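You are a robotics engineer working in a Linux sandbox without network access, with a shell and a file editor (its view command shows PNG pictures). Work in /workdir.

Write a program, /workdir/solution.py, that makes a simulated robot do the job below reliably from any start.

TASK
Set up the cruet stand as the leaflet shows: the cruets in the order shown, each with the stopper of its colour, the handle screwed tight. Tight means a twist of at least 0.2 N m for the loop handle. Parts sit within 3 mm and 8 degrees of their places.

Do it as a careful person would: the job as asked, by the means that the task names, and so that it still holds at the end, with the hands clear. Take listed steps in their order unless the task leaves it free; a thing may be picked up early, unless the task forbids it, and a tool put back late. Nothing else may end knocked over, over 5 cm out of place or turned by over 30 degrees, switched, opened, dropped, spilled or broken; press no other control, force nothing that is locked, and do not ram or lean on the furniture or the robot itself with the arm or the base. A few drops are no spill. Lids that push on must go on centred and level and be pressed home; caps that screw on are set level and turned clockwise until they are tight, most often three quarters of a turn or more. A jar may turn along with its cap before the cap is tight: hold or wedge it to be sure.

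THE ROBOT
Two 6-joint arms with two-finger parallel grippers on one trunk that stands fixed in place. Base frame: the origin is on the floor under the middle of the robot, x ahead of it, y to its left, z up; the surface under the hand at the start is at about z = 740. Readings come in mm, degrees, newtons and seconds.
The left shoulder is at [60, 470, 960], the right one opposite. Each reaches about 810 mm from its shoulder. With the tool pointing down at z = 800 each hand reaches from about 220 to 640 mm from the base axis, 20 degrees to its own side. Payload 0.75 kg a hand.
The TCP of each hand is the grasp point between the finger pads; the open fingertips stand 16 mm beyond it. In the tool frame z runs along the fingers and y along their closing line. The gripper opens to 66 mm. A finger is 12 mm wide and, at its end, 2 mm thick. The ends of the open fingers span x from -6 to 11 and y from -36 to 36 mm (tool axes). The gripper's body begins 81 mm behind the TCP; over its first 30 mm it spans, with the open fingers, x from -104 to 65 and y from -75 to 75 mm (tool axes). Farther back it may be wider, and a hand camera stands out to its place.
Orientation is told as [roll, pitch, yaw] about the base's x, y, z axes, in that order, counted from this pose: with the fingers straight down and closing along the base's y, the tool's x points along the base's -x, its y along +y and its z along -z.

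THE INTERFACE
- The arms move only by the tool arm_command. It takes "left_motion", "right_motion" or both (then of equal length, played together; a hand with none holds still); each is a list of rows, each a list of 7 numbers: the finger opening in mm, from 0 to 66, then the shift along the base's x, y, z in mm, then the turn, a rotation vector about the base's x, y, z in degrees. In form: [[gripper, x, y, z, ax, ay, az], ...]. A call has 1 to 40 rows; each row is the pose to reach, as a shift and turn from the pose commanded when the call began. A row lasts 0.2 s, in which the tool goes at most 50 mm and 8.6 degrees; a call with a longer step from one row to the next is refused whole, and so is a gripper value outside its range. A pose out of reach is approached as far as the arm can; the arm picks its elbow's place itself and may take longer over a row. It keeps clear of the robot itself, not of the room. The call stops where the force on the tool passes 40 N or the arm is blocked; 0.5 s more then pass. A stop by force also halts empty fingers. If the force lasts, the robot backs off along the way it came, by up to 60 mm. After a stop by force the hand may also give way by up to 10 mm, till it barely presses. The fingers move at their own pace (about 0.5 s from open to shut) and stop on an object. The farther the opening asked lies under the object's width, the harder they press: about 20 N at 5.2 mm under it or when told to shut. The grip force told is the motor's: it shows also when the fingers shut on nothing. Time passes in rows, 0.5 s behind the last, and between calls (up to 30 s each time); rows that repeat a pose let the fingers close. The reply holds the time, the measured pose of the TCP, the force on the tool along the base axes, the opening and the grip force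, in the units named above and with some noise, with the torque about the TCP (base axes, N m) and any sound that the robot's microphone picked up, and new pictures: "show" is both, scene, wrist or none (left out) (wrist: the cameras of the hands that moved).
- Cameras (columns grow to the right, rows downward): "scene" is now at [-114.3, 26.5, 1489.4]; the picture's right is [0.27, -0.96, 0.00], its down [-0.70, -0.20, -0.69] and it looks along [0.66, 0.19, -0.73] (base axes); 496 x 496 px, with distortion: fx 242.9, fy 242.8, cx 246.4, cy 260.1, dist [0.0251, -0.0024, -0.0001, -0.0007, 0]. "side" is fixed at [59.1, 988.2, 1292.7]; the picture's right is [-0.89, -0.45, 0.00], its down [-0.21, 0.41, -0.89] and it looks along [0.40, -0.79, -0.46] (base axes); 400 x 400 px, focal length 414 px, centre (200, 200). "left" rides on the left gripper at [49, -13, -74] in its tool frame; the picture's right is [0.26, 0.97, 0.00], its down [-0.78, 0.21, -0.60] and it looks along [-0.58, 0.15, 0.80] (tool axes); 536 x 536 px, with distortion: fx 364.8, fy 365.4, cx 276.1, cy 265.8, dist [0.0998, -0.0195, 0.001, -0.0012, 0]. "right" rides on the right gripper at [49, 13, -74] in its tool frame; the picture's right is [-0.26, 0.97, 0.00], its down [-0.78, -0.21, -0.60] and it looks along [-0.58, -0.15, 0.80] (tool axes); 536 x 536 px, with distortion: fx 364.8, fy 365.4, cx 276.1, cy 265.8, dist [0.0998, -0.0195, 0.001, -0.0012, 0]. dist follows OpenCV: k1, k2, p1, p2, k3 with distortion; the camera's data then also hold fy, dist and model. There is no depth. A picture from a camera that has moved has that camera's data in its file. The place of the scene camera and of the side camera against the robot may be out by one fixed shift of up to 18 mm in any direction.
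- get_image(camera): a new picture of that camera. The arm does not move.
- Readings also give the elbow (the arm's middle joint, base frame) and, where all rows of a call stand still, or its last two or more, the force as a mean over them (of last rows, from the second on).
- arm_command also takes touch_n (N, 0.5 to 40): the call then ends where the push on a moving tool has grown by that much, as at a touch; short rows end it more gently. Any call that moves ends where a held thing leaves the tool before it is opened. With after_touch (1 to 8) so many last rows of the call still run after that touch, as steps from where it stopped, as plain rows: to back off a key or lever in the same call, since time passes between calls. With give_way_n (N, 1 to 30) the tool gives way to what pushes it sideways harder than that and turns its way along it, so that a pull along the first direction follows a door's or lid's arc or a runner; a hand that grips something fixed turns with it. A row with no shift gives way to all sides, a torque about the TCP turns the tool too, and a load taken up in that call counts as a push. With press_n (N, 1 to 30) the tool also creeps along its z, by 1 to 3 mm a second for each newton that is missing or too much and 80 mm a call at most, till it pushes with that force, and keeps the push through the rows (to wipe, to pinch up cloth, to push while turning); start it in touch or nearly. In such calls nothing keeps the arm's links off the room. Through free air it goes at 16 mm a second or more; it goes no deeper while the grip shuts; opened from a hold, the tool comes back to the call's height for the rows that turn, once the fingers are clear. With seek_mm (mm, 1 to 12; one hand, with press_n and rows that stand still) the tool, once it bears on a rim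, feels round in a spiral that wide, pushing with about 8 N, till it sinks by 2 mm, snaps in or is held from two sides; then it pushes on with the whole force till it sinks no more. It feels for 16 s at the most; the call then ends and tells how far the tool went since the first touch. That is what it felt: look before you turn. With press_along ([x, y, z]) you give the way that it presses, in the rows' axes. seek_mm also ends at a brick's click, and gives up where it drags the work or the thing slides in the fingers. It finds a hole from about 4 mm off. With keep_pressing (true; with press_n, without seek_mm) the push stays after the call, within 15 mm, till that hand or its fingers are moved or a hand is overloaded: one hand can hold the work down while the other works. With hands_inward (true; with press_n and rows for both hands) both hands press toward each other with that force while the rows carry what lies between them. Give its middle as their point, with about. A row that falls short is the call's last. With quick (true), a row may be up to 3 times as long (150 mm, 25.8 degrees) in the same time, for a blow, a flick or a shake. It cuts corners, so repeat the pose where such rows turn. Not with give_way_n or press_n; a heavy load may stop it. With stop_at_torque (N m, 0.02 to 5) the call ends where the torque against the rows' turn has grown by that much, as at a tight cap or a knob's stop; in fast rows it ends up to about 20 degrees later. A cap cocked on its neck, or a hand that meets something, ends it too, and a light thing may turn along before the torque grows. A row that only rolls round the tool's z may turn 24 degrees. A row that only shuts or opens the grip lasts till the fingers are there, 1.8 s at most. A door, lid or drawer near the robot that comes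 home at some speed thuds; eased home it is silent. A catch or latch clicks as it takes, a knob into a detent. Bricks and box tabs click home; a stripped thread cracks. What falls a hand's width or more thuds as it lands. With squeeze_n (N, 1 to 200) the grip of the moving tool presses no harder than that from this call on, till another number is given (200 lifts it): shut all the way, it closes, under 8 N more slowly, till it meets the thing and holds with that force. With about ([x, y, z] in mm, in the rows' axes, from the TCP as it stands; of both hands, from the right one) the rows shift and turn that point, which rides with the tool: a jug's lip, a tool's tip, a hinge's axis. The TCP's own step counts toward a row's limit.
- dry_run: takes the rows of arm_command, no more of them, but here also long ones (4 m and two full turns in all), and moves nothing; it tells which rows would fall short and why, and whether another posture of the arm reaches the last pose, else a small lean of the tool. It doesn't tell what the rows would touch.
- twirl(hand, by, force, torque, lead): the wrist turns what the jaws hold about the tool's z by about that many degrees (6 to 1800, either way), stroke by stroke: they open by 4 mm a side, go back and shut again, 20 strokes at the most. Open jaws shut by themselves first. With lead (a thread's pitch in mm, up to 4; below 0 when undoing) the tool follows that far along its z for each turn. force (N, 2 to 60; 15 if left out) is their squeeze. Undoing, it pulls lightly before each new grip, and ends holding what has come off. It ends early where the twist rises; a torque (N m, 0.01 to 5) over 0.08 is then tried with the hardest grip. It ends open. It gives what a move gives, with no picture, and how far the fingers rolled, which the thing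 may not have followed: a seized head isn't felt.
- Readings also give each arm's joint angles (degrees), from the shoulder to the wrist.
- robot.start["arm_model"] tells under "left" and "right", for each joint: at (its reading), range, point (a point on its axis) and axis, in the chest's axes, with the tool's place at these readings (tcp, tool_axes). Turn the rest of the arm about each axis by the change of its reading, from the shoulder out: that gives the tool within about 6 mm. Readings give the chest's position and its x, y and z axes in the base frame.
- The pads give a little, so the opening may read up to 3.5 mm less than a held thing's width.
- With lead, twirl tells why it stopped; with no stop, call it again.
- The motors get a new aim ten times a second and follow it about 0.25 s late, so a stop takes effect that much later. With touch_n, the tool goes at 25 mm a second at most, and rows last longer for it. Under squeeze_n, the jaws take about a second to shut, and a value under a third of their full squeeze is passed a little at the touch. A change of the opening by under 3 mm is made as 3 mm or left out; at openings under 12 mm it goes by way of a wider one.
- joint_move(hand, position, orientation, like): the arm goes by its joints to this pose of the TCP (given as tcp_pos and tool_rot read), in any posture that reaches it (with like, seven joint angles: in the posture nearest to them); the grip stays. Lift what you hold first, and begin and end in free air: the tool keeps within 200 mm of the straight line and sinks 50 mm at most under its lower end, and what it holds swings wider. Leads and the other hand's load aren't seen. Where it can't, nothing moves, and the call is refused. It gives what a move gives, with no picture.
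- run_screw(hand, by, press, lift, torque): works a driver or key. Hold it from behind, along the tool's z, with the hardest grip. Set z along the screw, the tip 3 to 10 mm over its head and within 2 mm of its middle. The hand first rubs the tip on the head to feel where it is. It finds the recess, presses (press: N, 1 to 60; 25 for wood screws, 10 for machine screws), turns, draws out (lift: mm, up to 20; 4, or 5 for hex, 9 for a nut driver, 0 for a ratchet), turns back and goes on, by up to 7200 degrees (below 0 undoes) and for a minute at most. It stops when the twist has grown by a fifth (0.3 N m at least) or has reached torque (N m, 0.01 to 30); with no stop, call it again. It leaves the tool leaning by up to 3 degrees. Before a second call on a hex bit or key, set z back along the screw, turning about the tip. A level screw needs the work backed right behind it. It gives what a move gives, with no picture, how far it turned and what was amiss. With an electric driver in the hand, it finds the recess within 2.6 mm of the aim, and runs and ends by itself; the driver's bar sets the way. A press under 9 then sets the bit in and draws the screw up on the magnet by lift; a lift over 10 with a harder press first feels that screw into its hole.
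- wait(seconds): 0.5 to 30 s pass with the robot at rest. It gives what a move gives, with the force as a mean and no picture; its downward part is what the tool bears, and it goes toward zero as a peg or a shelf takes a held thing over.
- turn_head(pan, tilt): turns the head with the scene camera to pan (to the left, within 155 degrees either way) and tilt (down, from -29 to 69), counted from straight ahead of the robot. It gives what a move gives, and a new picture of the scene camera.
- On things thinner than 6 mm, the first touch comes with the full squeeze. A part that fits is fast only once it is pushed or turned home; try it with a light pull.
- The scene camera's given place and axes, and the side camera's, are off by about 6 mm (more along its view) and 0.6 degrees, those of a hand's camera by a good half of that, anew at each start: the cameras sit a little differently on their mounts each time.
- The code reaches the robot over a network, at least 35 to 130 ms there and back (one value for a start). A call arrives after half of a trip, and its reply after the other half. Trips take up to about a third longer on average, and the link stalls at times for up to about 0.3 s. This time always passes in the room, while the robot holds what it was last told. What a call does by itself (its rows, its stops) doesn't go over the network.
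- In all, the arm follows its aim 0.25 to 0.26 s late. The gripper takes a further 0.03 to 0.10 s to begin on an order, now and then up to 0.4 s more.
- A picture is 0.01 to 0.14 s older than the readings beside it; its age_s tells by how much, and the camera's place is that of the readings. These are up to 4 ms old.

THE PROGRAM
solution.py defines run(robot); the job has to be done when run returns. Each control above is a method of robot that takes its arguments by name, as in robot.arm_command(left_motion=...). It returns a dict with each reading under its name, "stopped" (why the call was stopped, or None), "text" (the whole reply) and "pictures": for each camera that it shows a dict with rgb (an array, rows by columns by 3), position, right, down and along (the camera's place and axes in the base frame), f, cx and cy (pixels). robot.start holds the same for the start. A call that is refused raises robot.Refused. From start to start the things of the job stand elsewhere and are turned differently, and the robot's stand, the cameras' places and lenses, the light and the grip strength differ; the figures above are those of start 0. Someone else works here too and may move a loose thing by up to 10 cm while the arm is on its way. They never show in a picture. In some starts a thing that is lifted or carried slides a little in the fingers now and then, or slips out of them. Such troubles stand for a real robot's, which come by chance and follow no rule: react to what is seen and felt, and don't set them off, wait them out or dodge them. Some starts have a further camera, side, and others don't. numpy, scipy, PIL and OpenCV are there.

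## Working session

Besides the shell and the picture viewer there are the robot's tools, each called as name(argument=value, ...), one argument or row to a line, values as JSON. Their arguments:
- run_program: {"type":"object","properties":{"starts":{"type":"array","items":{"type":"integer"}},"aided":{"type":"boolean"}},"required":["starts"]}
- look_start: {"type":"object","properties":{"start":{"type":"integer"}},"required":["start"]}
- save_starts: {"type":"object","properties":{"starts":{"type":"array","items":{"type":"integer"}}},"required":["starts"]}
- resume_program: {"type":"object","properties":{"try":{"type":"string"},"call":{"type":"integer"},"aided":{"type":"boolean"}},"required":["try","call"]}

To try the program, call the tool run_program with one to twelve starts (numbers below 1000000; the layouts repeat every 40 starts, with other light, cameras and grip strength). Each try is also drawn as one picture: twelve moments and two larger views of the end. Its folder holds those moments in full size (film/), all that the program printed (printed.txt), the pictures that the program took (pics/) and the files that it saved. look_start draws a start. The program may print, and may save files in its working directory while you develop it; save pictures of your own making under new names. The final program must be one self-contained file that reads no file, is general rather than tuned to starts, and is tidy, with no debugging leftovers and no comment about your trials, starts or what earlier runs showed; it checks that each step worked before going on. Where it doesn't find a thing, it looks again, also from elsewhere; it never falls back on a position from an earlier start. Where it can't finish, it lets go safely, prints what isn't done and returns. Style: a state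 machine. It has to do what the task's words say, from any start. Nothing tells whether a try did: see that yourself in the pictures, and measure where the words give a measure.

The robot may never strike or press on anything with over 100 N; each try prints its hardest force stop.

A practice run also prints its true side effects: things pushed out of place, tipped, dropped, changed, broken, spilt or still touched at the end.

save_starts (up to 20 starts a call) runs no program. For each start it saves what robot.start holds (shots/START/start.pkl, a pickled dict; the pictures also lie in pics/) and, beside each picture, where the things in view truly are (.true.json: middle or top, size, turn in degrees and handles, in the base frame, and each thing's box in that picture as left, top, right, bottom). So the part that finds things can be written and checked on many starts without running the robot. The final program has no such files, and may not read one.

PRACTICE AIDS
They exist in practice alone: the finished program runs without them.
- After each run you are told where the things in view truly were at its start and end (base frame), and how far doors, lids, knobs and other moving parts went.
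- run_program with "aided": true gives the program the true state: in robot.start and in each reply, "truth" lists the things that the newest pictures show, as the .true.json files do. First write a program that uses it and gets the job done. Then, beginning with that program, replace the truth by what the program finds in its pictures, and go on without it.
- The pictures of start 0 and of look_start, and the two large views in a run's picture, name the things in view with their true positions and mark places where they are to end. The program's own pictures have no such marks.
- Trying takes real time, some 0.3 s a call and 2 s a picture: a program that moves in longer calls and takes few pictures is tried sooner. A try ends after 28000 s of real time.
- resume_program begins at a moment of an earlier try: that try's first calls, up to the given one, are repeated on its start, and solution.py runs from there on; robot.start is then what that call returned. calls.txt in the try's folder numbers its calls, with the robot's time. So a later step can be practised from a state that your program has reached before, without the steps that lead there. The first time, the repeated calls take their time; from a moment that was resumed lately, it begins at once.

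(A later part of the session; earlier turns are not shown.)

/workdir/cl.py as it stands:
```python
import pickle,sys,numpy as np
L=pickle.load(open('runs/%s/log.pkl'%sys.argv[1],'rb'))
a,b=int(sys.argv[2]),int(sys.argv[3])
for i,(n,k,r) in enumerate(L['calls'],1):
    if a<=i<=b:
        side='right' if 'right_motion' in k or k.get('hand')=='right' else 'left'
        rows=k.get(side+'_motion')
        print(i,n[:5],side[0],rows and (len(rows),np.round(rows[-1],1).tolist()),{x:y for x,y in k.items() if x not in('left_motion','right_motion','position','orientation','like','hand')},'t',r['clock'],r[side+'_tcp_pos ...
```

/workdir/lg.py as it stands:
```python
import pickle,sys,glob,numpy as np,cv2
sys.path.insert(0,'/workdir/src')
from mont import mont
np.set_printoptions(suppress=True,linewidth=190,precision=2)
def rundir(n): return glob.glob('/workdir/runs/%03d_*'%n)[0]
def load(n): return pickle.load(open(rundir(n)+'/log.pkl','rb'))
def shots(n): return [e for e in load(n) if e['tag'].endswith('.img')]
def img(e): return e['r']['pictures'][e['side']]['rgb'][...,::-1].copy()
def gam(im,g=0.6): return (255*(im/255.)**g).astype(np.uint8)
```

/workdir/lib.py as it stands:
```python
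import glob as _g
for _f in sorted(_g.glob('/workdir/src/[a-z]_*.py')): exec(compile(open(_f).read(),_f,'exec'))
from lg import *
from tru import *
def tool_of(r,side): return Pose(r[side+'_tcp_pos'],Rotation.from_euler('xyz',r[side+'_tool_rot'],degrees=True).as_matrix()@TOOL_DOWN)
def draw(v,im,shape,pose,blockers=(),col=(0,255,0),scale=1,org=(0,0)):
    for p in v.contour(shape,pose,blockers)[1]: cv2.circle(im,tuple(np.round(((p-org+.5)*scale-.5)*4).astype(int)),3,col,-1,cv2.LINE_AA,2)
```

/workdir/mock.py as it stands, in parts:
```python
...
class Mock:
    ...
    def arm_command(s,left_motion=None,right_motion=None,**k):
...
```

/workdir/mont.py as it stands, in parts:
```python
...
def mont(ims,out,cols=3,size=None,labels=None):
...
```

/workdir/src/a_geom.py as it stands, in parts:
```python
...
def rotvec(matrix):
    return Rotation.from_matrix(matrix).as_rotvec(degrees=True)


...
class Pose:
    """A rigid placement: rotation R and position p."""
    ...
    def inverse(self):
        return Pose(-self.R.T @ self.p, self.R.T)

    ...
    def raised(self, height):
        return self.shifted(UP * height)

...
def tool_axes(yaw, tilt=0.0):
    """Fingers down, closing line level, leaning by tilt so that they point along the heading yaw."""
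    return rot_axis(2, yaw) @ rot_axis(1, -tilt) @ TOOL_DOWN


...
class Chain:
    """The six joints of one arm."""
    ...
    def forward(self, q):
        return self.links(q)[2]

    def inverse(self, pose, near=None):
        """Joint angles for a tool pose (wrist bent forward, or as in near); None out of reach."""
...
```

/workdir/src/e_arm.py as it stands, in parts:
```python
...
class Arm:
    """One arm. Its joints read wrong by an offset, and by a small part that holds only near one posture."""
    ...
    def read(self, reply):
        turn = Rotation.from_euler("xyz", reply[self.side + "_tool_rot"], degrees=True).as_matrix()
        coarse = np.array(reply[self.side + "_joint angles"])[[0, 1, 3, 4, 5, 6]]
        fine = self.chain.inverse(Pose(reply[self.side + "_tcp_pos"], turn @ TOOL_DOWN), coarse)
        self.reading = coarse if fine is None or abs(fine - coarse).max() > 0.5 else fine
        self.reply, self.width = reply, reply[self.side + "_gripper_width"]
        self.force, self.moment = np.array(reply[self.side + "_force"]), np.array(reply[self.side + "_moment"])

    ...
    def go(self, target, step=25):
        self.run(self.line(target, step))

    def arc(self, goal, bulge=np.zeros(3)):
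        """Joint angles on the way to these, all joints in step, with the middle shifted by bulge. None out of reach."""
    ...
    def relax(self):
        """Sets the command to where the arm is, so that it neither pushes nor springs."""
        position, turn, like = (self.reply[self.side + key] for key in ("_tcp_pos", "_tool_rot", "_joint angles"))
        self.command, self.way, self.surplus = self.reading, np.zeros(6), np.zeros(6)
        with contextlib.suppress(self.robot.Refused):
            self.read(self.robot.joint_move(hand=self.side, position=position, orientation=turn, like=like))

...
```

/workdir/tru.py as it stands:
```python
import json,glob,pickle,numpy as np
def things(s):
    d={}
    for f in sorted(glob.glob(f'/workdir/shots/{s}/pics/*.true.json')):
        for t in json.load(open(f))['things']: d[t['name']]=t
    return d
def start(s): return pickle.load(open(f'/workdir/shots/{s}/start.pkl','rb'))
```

```bash
cd /workdir && for r in 021_start0 022_start1 022_start5 022_start4 022_start6; do echo $r; grep -E " (entry|down|in) " runs/$r/trace.txt | cut -c1-100 | paste - - - | sed 's/  */ /g' | cut -c1-200; done; grep -h " grip .*\[" runs/02[12]*/trace.txt | grep -v -- "--" | cut -c1-100 | head -70
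```

```text
021_start0
57/20 entry frame [ 0.5 -0.1 39.8]	61/20 down frame -0.08	64/21 in frame [ 0.1 -0.4 -0.2] 0.16
89/28 entry blue cruet [-0.2 -0.2 37.6]	91/28 down blue cruet 0.91	94/29 in blue cruet [ 1.1 -1.1 1. ] 1.02
126/36 entry yellow cruet [-0. 0.7 37.4]	128/36 down yellow cruet 0.61	131/37 in yellow cruet [ 0.4 -0.6 0.5] 0.25
164/44 entry pink cruet [ 0.4 -0.4 38.4]	166/44 down pink cruet 0.38	169/45 in pink cruet [-0.9 -1.3 1. ] 2.10
225/58 entry green cruet [ 0.2 0. 37.6]	227/58 down green cruet 0.70	230/59 in green cruet [ 0.7 -1.8 1. ] 0.47
258/66 entry pink stopper [-0.3 -0.3 18.1]	260/66 down pink stopper -1.05	263/67 in pink stopper [ 0.5 -1. -0.6] 1.72
287/74 entry yellow stopper [ 0.5 0.3 18.3]	289/74 down yellow stopper -0.89	292/75 in yellow stopper [ 1.1 -0.6 -1. ] 2.34
321/82 entry blue stopper [-0.1 0.3 16.5]	323/82 down blue stopper -0.60	326/83 in blue stopper [ 1.4 -1.3 -0.4] 0.71
359/90 entry green stopper [ 0.5 0.3 17.3]	361/90 down green stopper -0.02	364/91 in green stopper [ 0.7 -1. -0.1] 1.02
621/152 entry handle [-0.3 0.1 16.8]	623/152 down handle 3.96	626/153 in handle [ 0.1 -0.1 3.1] 0.74
677/160 stroke 25.97 stopped in row 7 (left hand): the torque grew by the amount asked; the [-0. 		
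022_start1
89/25 entry frame [-0.6 0.2 38.5]	91/25 down frame 0.31	94/26 in frame [ 0.2 -0.1 0.2] 0.28
122/33 entry blue cruet [-0.3 -0.3 37.4]	123/33 down blue cruet 1.12	126/34 in blue cruet [-0.7 -0.3 1.5] 1.43
159/41 entry pink cruet [ 0.2 -0.2 39.2]	161/41 down pink cruet 0.73	164/42 in pink cruet [ 0.6 -0.6 1. ] 0.33
221/55 entry green cruet [ 1.4 -1. 41.9]	225/55 down green cruet 0.64	228/56 in green cruet [ 6.7 -4.3 -1. ] 0.67
240/59 entry green cruet [-0.1 -0.4 38.4]	242/59 down green cruet -0.09	245/60 in green cruet [-1.4 2.2 2. ] 4.64
308/73 entry yellow cruet [-0.5 -1.4 37.9]	310/73 down yellow cruet 1.17	313/74 in yellow cruet [ 2. -0.5 0.7] 0.52
345/81 entry pink stopper [-0.3 -0.3 16.2]	347/81 down pink stopper 0.09	350/82 in pink stopper [ 1.6 -0.9 -0. ] 2.80
380/89 entry green stopper [-0.2 -0.4 17.2]	382/89 down green stopper 0.05	385/90 in green stopper [ 6.2 -2.8 -0.4] 2.79
397/93 entry green stopper [ 0.2 0.2 14.8]	399/93 down green stopper -0.11	402/94 in green stopper [ 2.6 -1.9 0.5] 1.91
461/107 entry yellow stopper [-0.5 -0.1 14.9]	463/107 down yellow stopper 0.22	466/108 in yellow stopper [ 0.9 -0.4 -0.1] 1.00
022_start5
128/37 entry frame [ 0.4 -0.4 38.9]	132/37 down frame 17.90	137/38 in frame [0.5 0.4 8.4] 2.91
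149/41 entry frame [-0.5 -0. 39.8]	151/41 down frame 0.14	154/42 in frame [ 0.8 -0.2 0.1] 0.20
174/47 !! SETBACK the left arm was stopped: stopped in row 7 (left hand): the held thing	236/70 entry blue cruet [ 0.3 0.2 37.7]	238/70 down blue cruet 0.99
241/71 in blue cruet [0.3 1.4 1.4] 1.44	274/78 entry yellow cruet [ 1.4 1. 35.9]	278/78 down yellow cruet 1.81
281/79 in yellow cruet [-0.8 -0.1 1.1] 2.26	312/86 entry pink cruet [-0. 0.2 39.6]	314/86 down pink cruet 0.77
317/87 in pink cruet [0.1 0.7 0.8] 0.60	345/94 entry green cruet [ 0.4 0.2 37.9]	347/94 down green cruet 1.19
350/95 in green cruet [0.4 0.7 0.9] 0.39	378/102 entry blue stopper [ 0.5 -0.2 15.5]	379/102 down blue stopper 0.75
382/103 in blue stopper [ 0.7 -0. 0.1] 1.57	417/110 entry green stopper [ 0.6 -1.3 18.4]	419/110 down green stopper -1.03
422/111 in green stopper [ 1.3 -0.8 -0.6] 2.53	451/118 entry pink stopper [-0.1 0.3 17.2]	452/118 down pink stopper -0.28
455/119 in pink stopper [ 0.4 -1.2 -0.5] 0.97	489/126 entry yellow stopper [ 0.6 -0. 18.6]	492/126 down yellow stopper 0.18
495/127 in yellow stopper [ 0.7 1.1 -0.4] 0.08	588/146 entry handle [ 0.4 -0.7 17.1]	592/146 down handle 11.26
597/147 in handle [26.8 -0. 5.9] 16.19	617/150 entry handle [ 0.4 -0. 17.9]	618/150 down handle -1.48
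621/151 in handle [31.4 12.4 -5.8] 8.34	640/154 entry handle [-0.9 -0.6 15.8]	642/154 down handle 16.50
647/155 in handle [13.1 6.5 10. ] 7.65	717/170 entry handle [-0.4 -0.4 18.6]	719/170 down handle 3.47
722/171 in handle [ 0. -0.5 3.1] 0.92		
022_start4
75/25 entry frame [ 0.9 -0.4 39.8]	77/25 down frame 0.31	80/26 in frame [ 0. -0.1 0.5] 0.39
108/33 entry blue cruet [ 0.3 0.4 38.2]	110/33 down blue cruet 1.29	113/34 in blue cruet [ 1.2 -2.5 0.2] 1.90
142/41 entry green cruet [-0.3 -0.2 39.6]	144/41 down green cruet 1.85	147/42 in green cruet [ 0.5 -1.3 1.4] 2.19
171/49 entry pink cruet [-0.2 0.5 38.7]	173/49 down pink cruet 0.93	176/50 in pink cruet [-1. -0.9 1.2] 1.17
195/55 !! SETBACK the right arm was stopped: stopped in row 6 (right hand): the held thi	283/78 entry yellow cruet [-0.9 -1.9 35. ]	285/78 down yellow cruet 0.67
288/79 in yellow cruet [-0.1 0.6 0.8] 1.17	312/86 entry green stopper [ 0.3 -0.5 17.2]	314/86 down green stopper -0.25
317/87 in green stopper [ 1.6 1.9 -0.2] 2.51	356/94 entry yellow stopper [-0.4 0.4 18.1]	358/94 down yellow stopper -0.53
361/95 in yellow stopper [ 2.1 -2.9 -0.6] 0.68		
022_start6
63/20 entry frame [-0. 0.3 39.3]	65/20 down frame -0.03	68/21 in frame [ 0.6 -0.4 0. ] 0.46
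101/28 entry blue cruet [-0.5 0.8 37.1]	103/28 down blue cruet 1.20	106/29 in blue cruet [ 0.7 -2.6 0.6] 1.86
140/36 entry green cruet [ 0. -0.4 39.5]	142/36 down green cruet 1.42	145/37 in green cruet [ 1.8 -1. 2.1] 0.12
216/51 entry pink cruet [-0.4 -2.1 34.7]	219/51 down pink cruet 0.60	222/52 in pink cruet [-0.1 -1. 1.7] 1.22
41/17    grip frame [ 0.6 -0.3 -0.2] [-0.1 -0.  -0.2]
77/25    grip blue cruet [-0.2  0.2 -0.5] [0.1 0.  0.1]
110/33    grip yellow cruet [ 0.1  0.1 -0.1] [-0.1 -0.1 -0.2]
147/41    grip pink cruet [ 0.1 -0.4  0.5] [-0.1 -0.4  0.2]
185/49    grip green cruet [ 0.4 -0.  -0. ] [-0.2 -0.2  0.2]
209/55    grip green cruet [-0.5  0.   0.4] [ 0.3 -0.2 -0.4]
244/63    grip pink stopper [-0.2 -0.  -0.8] [-0.1  0.   0.1]
277/71    grip yellow stopper [ 0.2  0.2 -0.2] [-0.1 -0.4  0.3]
310/79    grip blue stopper [-0.   0.3  0.3] [-0.2 -0.1 -0.1]
347/87    grip green stopper [0.1 0.  0.1] [-0.2  0.2  0.1]
381/95    grip handle [-0.4  0.5  0.7] [-0.2 -0.1  0.2]
408/101    grip handle [ 0.4 -0.9  1. ] [-0.4  0.   0.3]
422/105    grip handle [-0.6 -0.6 -0.8] [-0.1  0.1  0.1]
441/109    grip handle [ 0.6 -0.4  0.7] [-0.1  0.2 -0.1]
460/113    grip handle [0.7 0.6 0.4] [-0.4 -0.1 -0. ]
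474/117    grip handle [ 0.3 -0.2 -1.2] [-0.  -0.1  0. ]
490/121    grip handle [-0.2  0.5 -0.8] [0.2 0.  0. ]
508/125    grip handle [0.2 0.2 1.5] [-0.5 -0.4 -0.3]
523/129    grip handle [ 0.9 -0.3 -0.8] [ 0.1 -0.2 -0.2]
542/133    grip handle [ 0.9 -0.3  0.9] [-0.4 -0.2  0. ]
558/137    grip handle [ 0.1 -0.8  0.2] [-0.5  0.1  0.3]
574/141    grip handle [ 0.8 -0.3 -0.4] [-0.1  0.3  0.3]
588/145    grip handle [-0.4  0.3 -0.2] [ 0.1  0.  -0. ]
610/149    grip handle [-0.7 -0.6 -3. ] [0.1 0.1 0.2]
41/13    grip stand [-0.8  0.4 -0.1] [ 0.1 -0.3  0.3]
74/22    grip frame [-0.5 -0.7  0.1] [0.4 0.1 0.1]
111/30    grip blue cruet [1.1 0.3 0.4] [ 0.  -0.2 -0. ]
146/38    grip pink cruet [-0.2 -0.1 -0.5] [-0.3 -0.2  0.1]
182/46    grip green cruet [-0.7 -0.8 -0.5] [ 0.3 -0.3 -0.1]
205/52    grip green cruet [-0.1 -0.3  0.3] [ 0.  -0.2  0.2]
261/64    grip yellow cruet [-0.2 -0.2 -0.5] [-0.2  0.1  0.3]
292/70    grip yellow cruet [-0.3  0.1 -0.6] [-0.2 -0.1  0.4]
331/78    grip pink stopper [-0.2 -0.1 -0.6] [ 0.2 -0.2 -0.2]
367/86    grip green stopper [-0.6  0.5 -0.5] [0.3 0.1 0.2]
416/98    grip yellow stopper [-0.6 -1.  -1.1] [-0.4  0.2 -0. ]
445/104    grip yellow stopper [1.3 0.3 1.2] [-0.3 -0.5  0.4]
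31/13    grip stand [ 0.1 -0.8 -0. ] [ 0.2 -0.2  0.1]
59/22    grip frame [-0.2 -0.2 -0.2] [ 0.1 -0.3  0.2]
94/30    grip blue cruet [ 0.5  0.1 -0.3] [ 0.1 -0.   0.6]
129/38    grip green cruet [-0.1  0.3 -0.9] [-0.2  0.4  0. ]
160/46    grip pink cruet [-0.6  0.  -1. ] [-0.1  0.1  0.1]
190/54    grip yellow cruet [-0.2  0.2 -1.3] [-0.4  0.1 -0.1]
236/69    grip yellow cruet [-0.7 -0.5  0.4] [ 0.4  0.  -0.4]
263/75    grip yellow cruet [-1.  -0.2  0.5] [ 0.2 -0.3 -0.1]
302/83    grip green stopper [ 0.7 -0.4  1.2] [ 0.3 -0.3  0. ]
341/91    grip yellow stopper [-0.5  0.4  0.1] [0.1 0.2 0.2]
31/13    grip blue cruet [ 0.1  0.2 -1.1] [ 0.3 -0.  -0.1]
55/19    grip frame [0.4 0.5 0.2] [-0.2 -0.3  0. ]
86/25    grip stand [2.1 0.7 0.3] [-0.3  0.4 -1.3]
117/34    grip frame [-0.1  0.4  0.2] [-0.2 -0.1 -0.4]
168/46    grip blue cruet [-0.6  0.6 -0.6] [ 0.1 -0.1 -1. ]
221/67    grip blue cruet [0.5 0.8 0.3] [-0.5  0.2  0. ]
256/75    grip yellow cruet [-0.1  0.6 -0.1] [ 0.1  0.3 -0. ]
295/83    grip pink cruet [0.5 0.7 0.2] [-0.1  0.1 -0.1]
333/91    grip green cruet [-1.4 -0.3 -0.6] [ 0.1  0.  -0.5]
364/99    grip blue stopper [-0.8  0.1 -1.2] [ 0.   0.4 -0.1]
400/107    grip green stopper [ 0.4 -0.4  1.3] [-0.2  0.3  0.2]
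438/115    grip pink stopper [-0.3  0.4  0.2] [-0.1 -0.1 -0. ]
472/123    grip yellow stopper [0.4 0.  1.1] [ 0.2 -0.1  0.3]
514/131    grip handle [ 0.4 -0.2 -1. ] [ 0.4  0.1 -0.4]
541/137    grip handle [-0.4  1.   0.6] [ 0.  -0.3  0. ]
571/143    grip handle [ 0.2 -0.3  0.7] [ 0.2 -0.4 -0.5]
671/161    grip handle [ 0.8  0.9 -0.2] [-0.  -0.6  0. ]
703/167    grip handle [0.2 0.3 0.7] [-0.  -0.5  0.6]
727/172    grip handle [-0.5 -0.4 -0.8] [ 0.1 -0.   0. ]
734/173    grip handle [ 0.1 -0.4  1.7] [-0.  -0.1  0. ]
741/174    grip handle [ 0.5  0.6 -0.1] [-0.1  0.1 -0.2]
748/175    grip handle [ 0.4 -0.1  1.4] [-0.3 -0.  -0.1]
755/176    grip handle [ 0.6  0.4 -0.4] [-0.1  0.  -0.2]
762/177    grip handle [-0.5 -0.8  0.7] [0.1 0.2 0.1]
```

```bash
cd /workdir && cat fr3.py fr4.py; cat t23.py t22.py
```

```text
from lib import *
import sys
run,a,b=sys.argv[1],int(sys.argv[2]),int(sys.argv[3])
G=pickle.load(open('/workdir/runs/%s/log.pkl'%run,'rb')); cmd={}; lastt=0
for i,(n,k,r) in enumerate(G['calls'],1):
    side='right' if 'right_motion' in k or k.get('hand')=='right' else 'left'; ch=Chain(side); q=np.array(r[side+'_joint angles'])[[0,1,3,4,5,6]]
    if n=='joint_move': cmd[side]=Pose(k['position'],Rotation.from_euler('xyz',k['orientation'],degrees=True).as_matrix()@TOOL_DOWN); rows=[]
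    else: rows=k[side+'_motion']; P=cmd[side]; cmd[side]=Pose(P.p+rows[-1][1:4],rot(rows[-1][4:])@P.R)
    c=ch.inverse(cmd[side],q)
    if a<=i<=b:
        T=tool_of(r,side); F=ch.forward(q); span=lambda P:norm(P.p-HAND*P.axis-ch.shoulder)
        print(i,side[0],len(rows),'dt%.1f'%(r['clock']-lastt),'q',q,'err',c is not None and c-q,'span %.1f cmd %.1f tcp %.1f'%(span(F),span(cmd[side]),span(T)),[l for l in r['text'].split('\n') if ':' not in l[:30] and 'joints allow' not in l])
    lastt=r['clock']
from lib import *
import sys
def seq(run):
  G=pickle.load(open('/workdir/runs/%s/log.pkl'%run,'rb')); cmd={}; out=[]
  for i,(n,k,r) in enumerate(G['calls'],1):
    side='right' if 'right_motion' in k or k.get('hand')=='right' else 'left'; ch=Chain(side); q=np.array(r[side+'_joint angles'])[[0,1,3,4,5,6]]
    if n=='joint_move': cmd[side]=Pose(k['position'],Rotation.from_euler('xyz',k['orientation'],degrees=True).as_matrix()@TOOL_DOWN); rows=[]
    else: rows=k[side+'_motion']; P=cmd[side]; cmd[side]=Pose(P.p+rows[-1][1:4],rot(rows[-1][4:])@P.R)
    c=ch.inverse(cmd[side],q); pts,ax,T=ch.links(q)
    tau=-(np.cross(ax,T.p-pts)@r[side+'_force']/1000+ax@r[side+'_moment'])
    out.append((i,side,len(rows),q,None if c is None or r['stopped'] or 'press_n' in k else c-q,tau))
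  return out
if __name__=='__main__':
  for i,side,n,q,e,tau in seq(sys.argv[1]):
    if int(sys.argv[2])<=i<=int(sys.argv[3]): print(i,side[0],n,'q',q[[1,2,4]],'err',e is not None and e[[0,1,2,4]],'tau',tau[[0,1,2,4]])
from t22 import *
def seat_of(W,t,base):
    by={x.name:x for x in W.things}; fr=base@Pose([0,0,FRAME_SEAT])
    if t.kind=='frame': return fr
    if t.kind=='handle': return base@Pose([0,0,HANDLE_SEAT])
    first=np.argmax([(base.R@r)[:2].sum() for r in RINGS]); r=RINGS[(first+W.order.index(t.colour))%4]
    return base@Pose(r+UP*(DISC_TOP+(CRUET_HEIGHT-PEG_LENGTH)*(t.kind=='stopper')))
def nm(m): return '%s%s:%s%d%s(%.0f)'%((m.thing.colour or '')[:1],m.thing.kind[:2],m.arm.side[0].upper(),m.grasp.pitch,'' if m.destination is None else '~' if is_lying(m.destination) else '^',m.cost)
def sim(s):
    W,_=truth_scene(s); st=W.things[4]; t0=time.time(); o=[]; A=W.arms
    while screwing_cost(A[0],st.pose.p,Terrain(W,W.parts))>2.5:
        for c,way,bl in slide_ways(st,W,A[0])[:8]:
            m=plan_slide(st,way,Terrain(W,[st]+bl),A)
            if m and bl:
                t=bl[0]; m=plan_move(t,seat_of(W,t,m.destination),Terrain(W,[t]),A,Terrain(W,[t],[(st.shape,Pose(p)) for p in way]))
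            if m: break
        else: return s,o,'NO SLIDE'
        m.thing.pose=m.destination; o.append(nm(m))
    for kind in('frame','cruet','stopper','handle'):
        for n in range(20):
            todo=[t for t in W.things if t.kind==kind and not t.seated]
            if not todo: break
            for t in sorted(todo,key=lambda t:norm(t.middle-st.pose.p)):
                m=plan_move(t,seat_of(W,t,st.pose),Terrain(W,[t]),A)
                if m: break
                o.append('?'+t.name)
            else: return s,' '.join(o),'STUCK'
            o.append(nm(m)); t.pose=m.destination or seat_of(W,t,st.pose); t.seated=m.destination is None
    return s,' '.join(o),'%.0fs'%(time.time()-t0)
if __name__=='__main__':
    from multiprocessing import Pool
    for r in Pool(2).imap(sim,eval(sys.argv[1])): print(*r)
from sv import *
import time
def box(t,h,grow=3):
    c=np.array([[x*(t['size'][0]/2+grow),y*(t['size'][1]/2+grow),z] for x in(-1,1) for y in(-1,1) for z in(0,h)]); return relief(Shape([Convex(c)],0),Pose([*t['centre'][:2],TABLE],rot_axis(2,t['yaw'])))
def truth_scene(s):
    T=things(s); A=[]
    for side in('left','right'):
        a=object.__new__(Arm); a.side=side; a.chain=Chain(side); a.held=None; A.append(a)
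    th=[Thing('cruet',c) for c in TINTS]+[Thing('stand'),Thing('frame')]+[Thing('stopper',c) for c in TINTS]+[Thing('handle'),Thing('block')]
    W=Scene(A,th); miss=[]
    for t in th:
        x=T.get(TN.get(t.kind,t.name))
        if x is None: miss.append(t.name); continue
        ly=x['tilt']>45; t.pose=resting(t.kind,np.array(x['centre']),x['yaw']+(90 if t.kind=='stopper' else -90)*ly,ly)
    L=[x for k,x in T.items() if 'leaflet' in k]; W.wall=min(x['centre'][0] for x in L)-98 if L else {1:726,7:676,26:668,32:676,31:676,33:676,34:676}.get(s,626)
    cy=T['cruet leaflet']['centre'][1] if 'cruet leaflet' in T else T['candelabra leaflet']['centre'][1]+428 if 'candelabra leaflet' in T else 379; W.leaflets=LEAFLET_HEIGHT*np.clip((MAP[...,0]-W.wall)/np.where(MAP[...,1]>cy-195,150,36),0,1)
    W.clutter=np.max([box(x,40 if 'block' in k else 66,3 if 'block' in k else -8) for k,x in T.items() if 'tree' in k and 'leaflet' not in k]+[0*MAP[...,0]],0)
    W.on_table=(MAP[...,0]>max(W.wall-385,235))&(MAP[...,0]<W.wall)&(MAP[...,1]<max(t.pose.p[1] for t in th if t.pose)+90)
    W.order=tuple(TINTS); return W,miss
if __name__=='__main__':
  for s in range(40):
    W,miss=truth_scene(s); st=W.things[4]
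    print(s,miss,W.wall,st.pose and st.pose.p[:2],[round(norm((st.pose.p-a.chain.shoulder)[:2])) for a in W.arms],round(min(t.middle[0] for t in W.things if t.pose)),end=' || ' if s%2==0 else '\n')
```

```bash
cd /workdir && python3 cl.py 022_start5 123 133 | cut -c1-200; python3 fr4.py 022_start5 123 133; python3 cl.py 022_start5 583 593 | cut -c1-200; python3 fr4.py 022_start5 583 593
```

```text
123 arm_c l (4, [0.0, -3.6, -1.8, -36.5, -0.1, -0.0, -0.5]) {} t 224.1 [424.3, 106.1, 872.3] F [1.0, -0.1, 1.4] M [0.19, 0.13, -0.05] w 23.1 31.1 q6 -51.5  
124 arm_c l (1, [0.0, 0.0, 0.0, 0.0, 0.0, 0.0, 0.0]) {'show': 'wrist'} t 225.0 [424.2, 106.1, 871.9] F [0.6, -0.9, 2.2] M [0.15, 0.1, -0.06] w 23.1 31.1 q6 -51.5  
125 arm_c l (3, [0.0, 3.3, 1.5, -25.0, -0.4, 0.2, 0.1]) {} t 226.3 [425.8, 105.9, 847.9] F [0.9, -1.7, 1.9] M [0.16, 0.13, -0.07] w 23.1 31.0 q6 -53.7  
126 arm_c l (1, [0.0, 0.0, 0.0, 0.0, 0.0, 0.0, 0.0]) {'show': 'wrist'} t 227.2 [425.8, 106.0, 847.5] F [0.8, -1.0, 2.3] M [0.16, 0.15, -0.05] w 23.1 31.0 q6 -53.7  
127 arm_c l (3, [0.0, -1.5, -2.1, -5.6, 0.4, -0.2, -1.0]) {} t 228.6 [425.5, 106.2, 840.9] F [-0.6, 2.1, 1.1] M [0.09, 0.11, 0.0] w 23.1 30.6 q6 -54.3  
128 arm_c l (2, [0.0, 2.3, -2.8, 3.4, -0.4, -0.5, -0.1]) {} t 229.6 [425.7, 105.2, 841.1] F [-6.4, 6.3, -0.1] M [-0.04, 0.03, 0.03] w 23.1 30.9 q6 -54.4  
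129 arm_c l (19, [0.0, -3.6, 2.1, -49.2, 0.3, 0.7, 0.1]) {'touch_n': 10} t 232.4 [425.7, 103.9, 820.7] F [-1.3, 1.5, -0.1] M [-0.13, -0.12, 0.05] w 23.1 31.3 q6 -55.0 stopped in row 10 (left hand): th
130 joint l None {} t 233.2 [425.7, 103.9, 820.6] F [-1.2, 2.8, 8.5] M [-0.08, -0.06, 0.06] w 23.1 30.9 q6 -55.0  
131 arm_c l (11, [0.0, 1.1, 1.6, -23.4, -0.4, 0.2, 0.3]) {'touch_n': 14} t 235.2 [424.4, 104.7, 820.1] F [-4.1, 2.9, -1.2] M [-0.19, -0.14, 0.05] w 23.1 31.7 q6 -55.3 stopped in row 6 (left hand): the
132 joint l None {} t 236.0 [424.4, 104.7, 820.1] F [1.7, 0.9, 5.7] M [0.02, 0.1, 0.0] w 23.1 30.9 q6 -55.4  
133 arm_c l (8, [0.0, 3.7, -3.2, 12.7, -1.0, -1.2, -0.1]) {'press_n': 8, 'press_along': [0, 0, -1]} t 238.3 [426.1, 102.9, 820.0] F [-4.8, 5.6, 13.1] M [0.04, 0.18, -0.04] w 23.1 30.3 q6 -55.7  
123 l 4 q [29.9 84.5 54.5] err [ 0.   -0.23 -0.13 -0.31] tau [ 0.28  0.57  0.47 -0.  ]
124 l 1 q [29.9 84.6 54.5] err [ 0.   -0.23 -0.23 -0.31] tau [-0.17  1.05  0.85  0.1 ]
125 l 3 q [32.2 85.9 50.8] err [-0.15 -0.19 -0.27 -0.11] tau [-0.36  0.98  0.98  0.19]
126 l 1 q [32.3 85.9 50.8] err [-0.15 -0.29 -0.27 -0.11] tau [-0.12  1.11  0.9   0.1 ]
127 l 3 q [33.  85.9 50.4] err [ 0.25 -0.31 -0.36 -0.13] tau [ 0.55  0.21 -0.43 -0.43]
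128 l 2 q [33.1 85.7 50.4] err [ 0.22 -0.41 -0.79 -0.13] tau [ 0.   -1.12 -3.05 -1.73]
129 l 19 q [35.  86.6 47.3] err False tau [ 0.12 -0.15 -0.54 -0.2 ]
130 l 0 q [35.  86.7 47.3] err [ 0.04 -0.01  0.   -0.03] tau [ 0.65  4.1   1.64 -0.09]
131 l 11 q [35.  86.8 47.4] err False tau [-0.39 -1.09 -1.88 -0.8 ]
132 l 0 q [35.  86.8 47.5] err [ 0.02 -0.06  0.14 -0.12] tau [0.95 2.94 1.83 0.29]
133 l 8 q [35.1 86.8 46.6] err False tau [ 0.25  5.6   1.16 -1.08]
583 arm_c l (3, [0.0, -4.4, 0.2, -8.4, 0.6, 0.3, -0.9]) {} t 966.0 [427.1, 105.3, 908.2] F [1.5, -0.4, 2.1] M [0.11, 0.16, 0.0] w 3.4 31.6 q6 70.7  
584 arm_c l (2, [0.0, -0.2, 1.0, -3.0, 0.3, 0.3, 0.1]) {} t 967.0 [425.5, 106.6, 903.4] F [1.4, -1.1, 2.3] M [0.15, 0.17, 0.04] w 3.4 31.4 q6 70.7  
585 arm_c l (2, [0.0, 2.3, -3.2, 4.4, -0.6, -0.6, -0.1]) {} t 968.1 [427.5, 104.4, 905.5] F [-8.0, 8.4, -2.1] M [-0.19, -0.13, 0.02] w 3.4 31.2 q6 70.6  
586 arm_c l (2, [0.0, -3.4, 3.5, -5.5, 0.8, 0.7, -0.0]) {} t 969.2 [424.7, 107.0, 901.4] F [2.0, -2.5, 2.8] M [0.15, 0.07, 0.01] w 3.4 31.1 q6 70.6  
587 arm_c l (2, [0.0, 4.4, -4.1, 28.6, -2.5, -2.5, 0.0]) {} t 970.2 [427.3, 104.5, 905.9] F [3.2, -4.0, -3.5] M [0.08, 0.02, 0.01] w 3.4 31.3 q6 70.6  
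588 arm_c l (2, [0.0, -3.3, 2.7, -5.3, 0.7, 0.7, -0.1]) {} t 971.3 [426.3, 105.2, 906.0] F [7.8, -8.3, -1.6] M [-0.05, -0.14, -0.01] w 3.4 31.0 q6 70.6  
589 arm_c l (9, [0.0, 0.1, 2.5, -41.1, 1.3, 2.0, 0.9]) {'touch_n': 10} t 973.5 [422.9, 107.8, 901.4] F [-5.8, 5.5, -3.1] M [-0.15, -0.15, -0.01] w 3.4 30.8 q6 70.8 stopped in row 4 (left hand): the fo
590 joint l None {} t 974.3 [422.5, 107.5, 901.0] F [-0.9, 0.4, 6.5] M [-0.04, 0.05, 0.05] w 3.4 31.0 q6 70.8  
591 arm_c l (8, [0.0, 5.4, -1.3, -14.1, -0.6, -0.9, 0.3]) {'touch_n': 14} t 977.0 [428.4, 102.0, 900.2] F [-1.2, 1.0, 1.5] M [-0.13, -0.07, -0.03] w 3.1 31.1 q6 71.0 stopped in row 8 (left hand): the 
592 joint l None {} t 977.9 [428.4, 102.0, 900.2] F [-0.1, 0.7, 6.2] M [-0.05, 0.03, 0.04] w 3.1 30.8 q6 71.0  
593 arm_c l (8, [0.0, 1.9, -1.9, 13.2, -1.2, -1.1, 0.0]) {'press_n': 8, 'press_along': [0, 0, -1]} t 980.1 [429.8, 100.6, 900.0] F [3.1, -3.4, 10.0] M [0.31, 0.32, 0.02] w 3.1 30.8 q6 71.0  
583 l 3 q [34.9 67.5 76.5] err [ 0.29 -0.58  0.28 -0.34] tau [0.4  0.97 0.79 0.08]
584 l 2 q [34.9 68.3 76. ] err [ 0.13 -0.31 -0.4   0.16] tau [0.15 1.06 0.93 0.13]
585 l 2 q [35.1 67.6 76. ] err [ 0.09 -0.51 -0.55  0.16] tau [ 0.18 -1.49 -3.48 -2.1 ]
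586 l 2 q [35.1 68.4 76. ] err [ 0.09 -0.51 -0.3   0.16] tau [-0.18  1.47  1.52  0.48]
587 l 2 q [35.1 67.6 76.2] err [ 0.06 -3.11 -0.45 -0.04] tau [-0.29 -1.61  0.24  0.93]
588 l 2 q [34.9 68.  76. ] err [ 0.11 -2.91  0.12  0.16] tau [-0.21 -0.07  2.69  2.4 ]
589 l 9 q [34.8 68.9 75.9] err False tau [-0.12 -1.85 -2.86 -1.39]
590 l 0 q [34.9 68.9 76. ] err [-0.06 -0.24  0.27 -0.22] tau [-0.13  3.27  1.64 -0.18]
591 l 8 q [34.9 69.1 73.4] err False tau [-0.1   0.83  0.17 -0.15]
592 l 0 q [34.9 69.1 73.4] err [ 0.07 -0.12  0.14 -0.05] tau [ 0.26  3.21  1.72 -0.05]
593 l 8 q [34.8 69.2 72.7] err False tau [-0.09  5.06  3.83  0.59]
```

```bash
cd /workdir && cat build.sh && cat > exp7.py <<'E'


import pickle
def run(robot):
    arm=Arm(robot,'left'); other=Arm(robot,'right'); other.run(other.arc(other.chain.inverse(Pose([370,-440,1020],tool_axes(0)))))
    out=[]
    def send(c,n=2):
        a,b=arm.chain.forward(arm.command),arm.chain.forward(c); arm.command=c.copy()
        row=[66.,*map(float,b.p-a.p),*map(float,rotvec(b.R@a.R.T))]
        arm.read(robot.arm_command(left_motion=[row]*n)); out.append((tag,c.copy(),arm.reading.copy(),arm.reply['clock']))
    for p in ([430,110,930],[430,-30,930],[380,250,930]):
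        for up in (0,1):
            tag=(p[1],up)
            P=Pose(p,tool_axes(-40))
            arm.run(arm.arc(arm.chain.inverse(P.raised(-25 if up else 30)))); arm.go(P,8)
            for j,seq in ((2,[.1]*14+[-.1]*24+[.1]*14),):
                for s in seq:
                    c=arm.command.copy(); c[j]+=s; send(c)
            for s in ([.3]*12 if up else [-.3]*14):
                c=arm.command.copy(); c[1]+=s; send(c)
            arm.relax()
    pickle.dump(out,open('out.pkl','wb'))
E
./build.sh exp7.py
```

```text
#!/bin/bash
# build.sh [extra files...] : concatenates src/*.py (+ extras) into solution.py
cd /workdir; cat src/[a-z]_*.py "$@" > solution.py
```

run_program(
  starts=[5],
)

```text
start 5: the program crashed; ended at 152 s after 139 calls; force stops 0; side effects: none; picture: runs/023_start5/film.png
truly, at the start (base frame, mm): cruet stand middle [523.0, -42.0, 778.0], turned 6.0 degrees; ring frame middle [532.0, 121.0, 751.0], turned -179.0 degrees; pink cruet middle [454.0, -206.0, 785.0], turned 93.0 degrees; pink stopper middle [288.0, 1.0, 759.0], turned 164.0 degrees; green cruet middle [416.0, -287.0, 785.0], turned -116.0 degrees; green stopper middle [400.0, -57.0, 759.0], turned 11.0 degrees; yellow cruet middle [580.0, -164.0, 785.0], turned -93.0 degrees; yellow stopper middle [478.0, -275.0, 759.0], turned 36.0 degrees; blue cruet middle [394.0, 87.0, 785.0], turned -59.0 degrees; blue stopper middle [350.0, 15.0, 759.0], turned 154.0 degrees; loop handle middle [460.0, 270.0, 749.0], turned -120.0 degrees; drilled stopper block middle [345.0, -225.0, 752.0], turned -90.0 degrees; candelabra leaflet middle [726.0, -199.0, 873.0], turned 90.0 degrees; large tree tier middle [450.0, -540.0, 770.0], turned -79.0 degrees
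truly, at the end (base frame, mm): cruet stand middle [523.0, -42.0, 778.0], turned 6.0 degrees; ring frame middle [532.0, 121.0, 751.0], turned -179.0 degrees; pink cruet middle [454.0, -206.0, 785.0], turned 93.0 degrees; pink stopper middle [288.0, 1.0, 759.0], turned 164.0 degrees; green cruet middle [416.0, -287.0, 785.0], turned -116.0 degrees; green stopper middle [400.0, -57.0, 759.0], turned 11.0 degrees; yellow cruet middle [580.0, -164.0, 785.0], turned -93.0 degrees; yellow stopper middle [478.0, -275.0, 759.0], turned 36.0 degrees; blue cruet middle [394.0, 87.0, 785.0], turned -59.0 degrees; blue stopper middle [350.0, 15.0, 759.0], turned 154.0 degrees; loop handle middle [460.0, 270.0, 749.0], turned -120.0 degrees; large tree tier middle [450.0, -540.0, 770.0], turned -79.0 degrees; cruet leaflet middle [724.0, 229.0, 873.0], turned -90.0 degrees; drilled stopper block middle [345.0, -225.0, 752.0], turned -90.0 degrees; medium tree tier middle [360.0, -700.0, 769.0], turned -79.0 degrees; pointed tree top middle [510.0, -700.0, 771.0], turned -79.0 degrees
Traceback (most recent call last):
  File "solution.py", line 1898, in run
    arm.run(arm.arc(arm.chain.inverse(P.raised(-25 if up else 30)))); arm.go(P,8)
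            ~~~~~~~^^^^^^^^^^^^^^^^^^^^^^^^^^^^^^^^^^^^^^^^^^^^^^^^
  File "solution.py", line 656, in arc
    count = int(max((norm(self.chain.forward(goal).p - self.pose.p) + 2 * norm(bulge)) / 32, abs(goal - start).max() / 5.5)) + 3
                          ~~~~~~~~~~~~~~~~~~^^^^^^
  File "solution.py", line 135, in forward
    return self.links(q)[2]
           ~~~~~~~~~~^^^
  File "solution.py", line 123, in links
    R1 = rot_axis(2, self.sign * q[0])
                                 ~^^^
TypeError: 'NoneType' object is not subscriptable
```

```bash
cd /workdir && sed -i 's/\[430,-30,930\]/[440,40,930]/' exp7.py && python3 -c "
from lib import *
for p in ([430,110,930],[440,40,930],[380,250,930]): print(Chain('left').inverse(Pose(p,tool_axes(-40)).raised(30)))" && ./build.sh exp7.py
```

```text
[44.22 33.78 59.33 -0.   86.89  4.22]
None
[34.51  8.12 99.1  -0.   72.78 -5.49]
```

run_program(
  starts=[5],
)

```text
start 5: the program crashed; ended at 152 s after 139 calls; force stops 0; side effects: none; picture: runs/024_start5/film.png
truly, at the start (base frame, mm): cruet stand middle [523.0, -42.0, 778.0], turned 6.0 degrees; ring frame middle [532.0, 121.0, 751.0], turned -179.0 degrees; pink cruet middle [454.0, -206.0, 785.0], turned 93.0 degrees; pink stopper middle [288.0, 1.0, 759.0], turned 164.0 degrees; green cruet middle [416.0, -287.0, 785.0], turned -116.0 degrees; green stopper middle [400.0, -57.0, 759.0], turned 11.0 degrees; yellow cruet middle [580.0, -164.0, 785.0], turned -93.0 degrees; yellow stopper middle [478.0, -275.0, 759.0], turned 36.0 degrees; blue cruet middle [394.0, 87.0, 785.0], turned -59.0 degrees; blue stopper middle [350.0, 15.0, 759.0], turned 154.0 degrees; loop handle middle [460.0, 270.0, 749.0], turned -120.0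 degrees; drilled stopper block middle [345.0, -225.0, 752.0], turned -90.0 degrees; candelabra leaflet middle [726.0, -199.0, 873.0], turned 90.0 degrees; large tree tier middle [450.0, -540.0, 770.0], turned -79.0 degrees
truly, at the end (base frame, mm): cruet stand middle [523.0, -42.0, 778.0], turned 6.0 degrees; ring frame middle [532.0, 121.0, 751.0], turned -179.0 degrees; pink cruet middle [454.0, -206.0, 785.0], turned 93.0 degrees; pink stopper middle [288.0, 1.0, 759.0], turned 164.0 degrees; green cruet middle [416.0, -287.0, 785.0], turned -116.0 degrees; green stopper middle [400.0, -57.0, 759.0], turned 11.0 degrees; yellow cruet middle [580.0, -164.0, 785.0], turned -93.0 degrees; yellow stopper middle [478.0, -275.0, 759.0], turned 36.0 degrees; blue cruet middle [394.0, 87.0, 785.0], turned -59.0 degrees; blue stopper middle [350.0, 15.0, 759.0], turned 154.0 degrees; loop handle middle [460.0, 270.0, 749.0], turned -120.0 degrees; large tree tier middle [450.0, -540.0, 770.0], turned -79.0 degrees; cruet leaflet middle [724.0, 229.0, 873.0], turned -90.0 degrees; drilled stopper block middle [345.0, -225.0, 752.0], turned -90.0 degrees; medium tree tier middle [360.0, -700.0, 769.0], turned -79.0 degrees; pointed tree top middle [510.0, -700.0, 771.0], turned -79.0 degrees
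Traceback (most recent call last):
  File "solution.py", line 1898, in run
    arm.run(arm.arc(arm.chain.inverse(P.raised(-25 if up else 30)))); arm.go(P,8)
            ~~~~~~~^^^^^^^^^^^^^^^^^^^^^^^^^^^^^^^^^^^^^^^^^^^^^^^^
  File "solution.py", line 656, in arc
    count = int(max((norm(self.chain.forward(goal).p - self.pose.p) + 2 * norm(bulge)) / 32, abs(goal - start).max() / 5.5)) + 3
                          ~~~~~~~~~~~~~~~~~~^^^^^^
  File "solution.py", line 135, in forward
    return self.links(q)[2]
           ~~~~~~~~~~^^^
  File "solution.py", line 123, in links
    R1 = rot_axis(2, self.sign * q[0])
                                 ~^^^
TypeError: 'NoneType' object is not subscriptable
```

```bash
cd /workdir && sed -i 's/\[440,40,930\]/[450,40,860]/' exp7.py && python3 -c "
from lib import *
for p in ([430,110,930],[450,40,860],[380,250,930]): print([Chain('left').inverse(Pose(p,tool_axes(-40)).raised(h)) for h in (30,0,-25)])" && ./build.sh exp7.py
```

```text
[array([44.22, 33.78, 59.33, -0.  , 86.89,  4.22]), array([44.22, 34.51, 63.83, -0.  , 81.66,  4.22]), array([44.22, 35.55, 66.86, -0.  , 77.59,  4.22])]
[array([47.79, 55.21, 33.29, -0.  , 91.5 ,  7.79]), array([47.79, 55.51, 38.46, -0.  , 86.03,  7.79]), array([47.79, 56.51, 41.3 , -0.  , 82.18,  7.79])]
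[array([34.51,  8.12, 99.1 , -0.  , 72.78, -5.49]), array([ 34.51,  10.03, 102.56,  -0.  ,  67.41,  -5.49]), array([ 34.51,  12.  , 105.01,  -0.  ,  62.98,  -5.49])]
```

run_program(
  starts=[5],
)

```text
start 5: the program ran to its end; ended at 446 s after 411 calls; force stops 0; side effects: none; picture: runs/025_start5/film.png
truly, at the start (base frame, mm): cruet stand middle [523.0, -42.0, 778.0], turned 6.0 degrees; ring frame middle [532.0, 121.0, 751.0], turned -179.0 degrees; pink cruet middle [454.0, -206.0, 785.0], turned 93.0 degrees; pink stopper middle [288.0, 1.0, 759.0], turned 164.0 degrees; green cruet middle [416.0, -287.0, 785.0], turned -116.0 degrees; green stopper middle [400.0, -57.0, 759.0], turned 11.0 degrees; yellow cruet middle [580.0, -164.0, 785.0], turned -93.0 degrees; yellow stopper middle [478.0, -275.0, 759.0], turned 36.0 degrees; blue cruet middle [394.0, 87.0, 785.0], turned -59.0 degrees; blue stopper middle [350.0, 15.0, 759.0], turned 154.0 degrees; loop handle middle [460.0, 270.0, 749.0], turned -120.0 degrees; drilled stopper block middle [345.0, -225.0, 752.0], turned -90.0 degrees; candelabra leaflet middle [726.0, -199.0, 873.0], turned 90.0 degrees; large tree tier middle [450.0, -540.0, 770.0], turned -79.0 degrees
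truly, at the end (base frame, mm): cruet stand middle [523.0, -42.0, 778.0], turned 6.0 degrees; ring frame middle [532.0, 121.0, 751.0], turned -179.0 degrees; pink cruet middle [454.0, -206.0, 785.0], turned 93.0 degrees; pink stopper middle [288.0, 1.0, 759.0], turned 164.0 degrees; green cruet middle [416.0, -287.0, 785.0], turned -116.0 degrees; green stopper middle [400.0, -57.0, 759.0], turned 11.0 degrees; yellow cruet middle [580.0, -164.0, 785.0], turned -93.0 degrees; yellow stopper middle [478.0, -275.0, 759.0], turned 36.0 degrees; blue cruet middle [394.0, 87.0, 785.0], turned -59.0 degrees; blue stopper middle [350.0, 15.0, 759.0], turned 154.0 degrees; loop handle middle [460.0, 270.0, 749.0], turned -120.0 degrees; large tree tier middle [450.0, -540.0, 770.0], turned -79.0 degrees; drilled stopper block middle [345.0, -225.0, 752.0], turned -90.0 degrees; cruet leaflet middle [724.0, 229.0, 873.0], turned -90.0 degrees; medium tree tier middle [360.0, -700.0, 769.0], turned -79.0 degrees; pointed tree top middle [510.0, -700.0, 771.0], turned -79.0 degrees
```

```bash
cd /workdir && python3 -c "import matplotlib" 2>&1; cat > t26.py <<'E'
from lib import *
import sys
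O=pickle.load(open('runs/%s/out.pkl'%sys.argv[1],'rb'))
tags=list(dict.fromkeys(o[0] for o in O)); ims=[]
for t in tags:
    D=[o for o in O if o[0]==t]; C=np.array([o[1] for o in D]); Q=np.array([o[2] for o in D])
    im=np.full((330,460,3),255,np.uint8)
    def line(y,col,sc=60):
        for i in range(len(y)-1): cv2.line(im,(10+i*6,int(165-y[i]*sc)),(16+i*6,int(165-y[i+1]*sc)),col,1); cv2.circle(im,(10+i*6,int(165-y[i]*sc)),1,col,-1)
    for g in range(-2,3): cv2.line(im,(0,165+g*60),(460,165+g*60),(220,220,220),1)
    line(C[:,2]-Q[0,2],(0,0,255)); line(Q[:,2]-Q[0,2],(0,0,120)); line(C[:,1]-Q[0,1],(255,120,0),30); line(Q[:,1]-Q[0,1],(120,0,0),30); line(Q[:,4]-Q[0,4],(0,160,0))
    ims.append(im)
mont(ims,'v/a.jpg',2,None,[str(t) for t in tags])
E
python3 t26.py 025_start5
```

```text
Traceback (most recent call last):
  File "<string>", line 1, in <module>
    import matplotlib
ModuleNotFoundError: No module named 'matplotlib'
```

View /workdir/v/a.jpg

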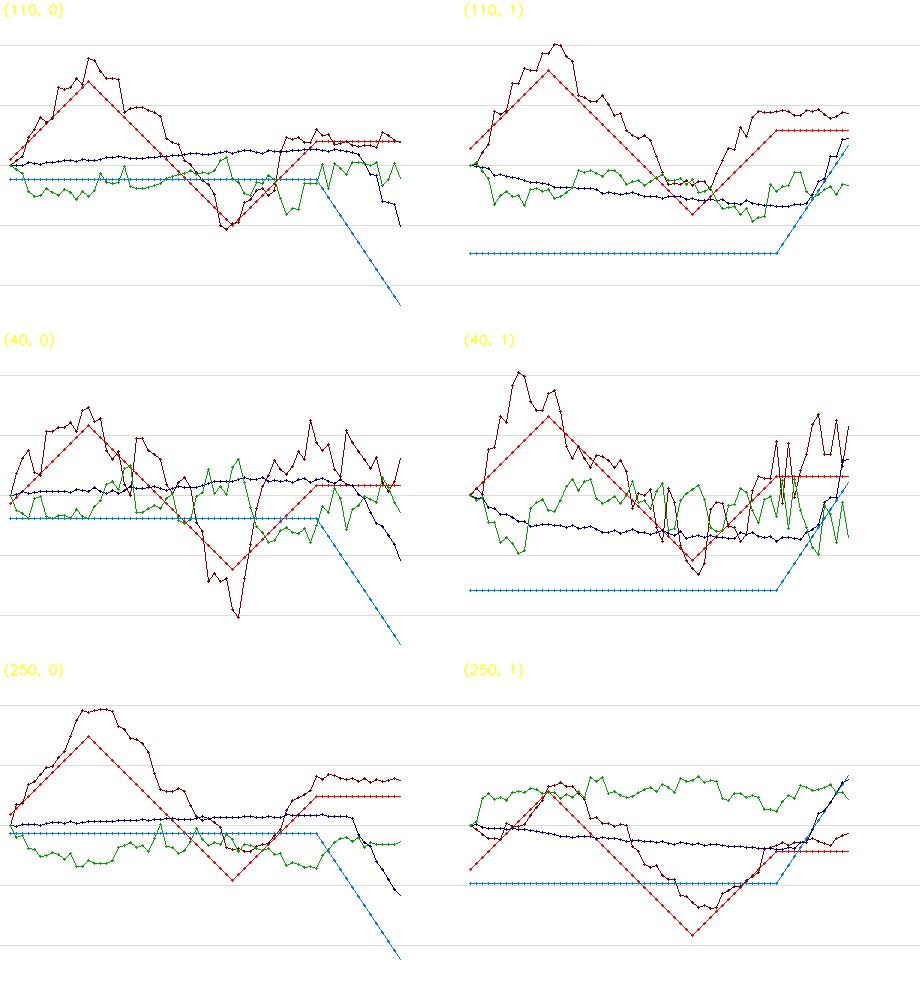

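```bash
cd /workdir && cat > exp7.py <<'E'


import pickle
def run(robot):
    arm=Arm(robot,'left'); other=Arm(robot,'right'); other.run(other.arc(other.chain.inverse(Pose([370,-440,1020],tool_axes(0)))))
    out=[]
    def send(c,n=2,**k):
        a,b=arm.chain.forward(arm.command),arm.chain.forward(c); arm.command=c.copy()
        row=[66.,*map(float,b.p-a.p),*map(float,rotvec(b.R@a.R.T))]
        arm.read(robot.arm_command(left_motion=[row]*n,**k)); out.append((tag,c.copy(),arm.reading.copy(),arm.reply['clock']))
    P=Pose([450,40,860],tool_axes(-40))
    arm.run(arm.arc(arm.chain.inverse(P.raised(30)))); arm.go(P,8)
    tag='zero2'
    for s in range(25): send(arm.command)
    for s in range(25): send(arm.command,1)
    for s in range(15): send(arm.command,8)
    tag='wait'
    for s in range(40):
        arm.read(robot.wait(seconds=0.5)); out.append((tag,arm.command.copy(),arm.reading.copy(),arm.reply['clock']))
    tag='waist'
    for s in range(50):
        c=arm.command.copy(); c[0]+=.1*(-1)**(s//10); send(c)
    tag='q6'
    for s in range(50):
        c=arm.command.copy(); c[5]+=1.5*(-1)**(s//10); send(c)
    tag='shoulder'
    for s in range(50):
        c=arm.command.copy(); c[1]+=-.3*(-1)**(s//5); send(c)
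    tag='shoulder8'
    for s in range(50):
        c=arm.command.copy(); c[1]+=-.3*(-1)**(s//5); send(c,8)
    pickle.dump(out,open('out.pkl','wb'))
E
./build.sh exp7.py
```

```text
(no output)
```

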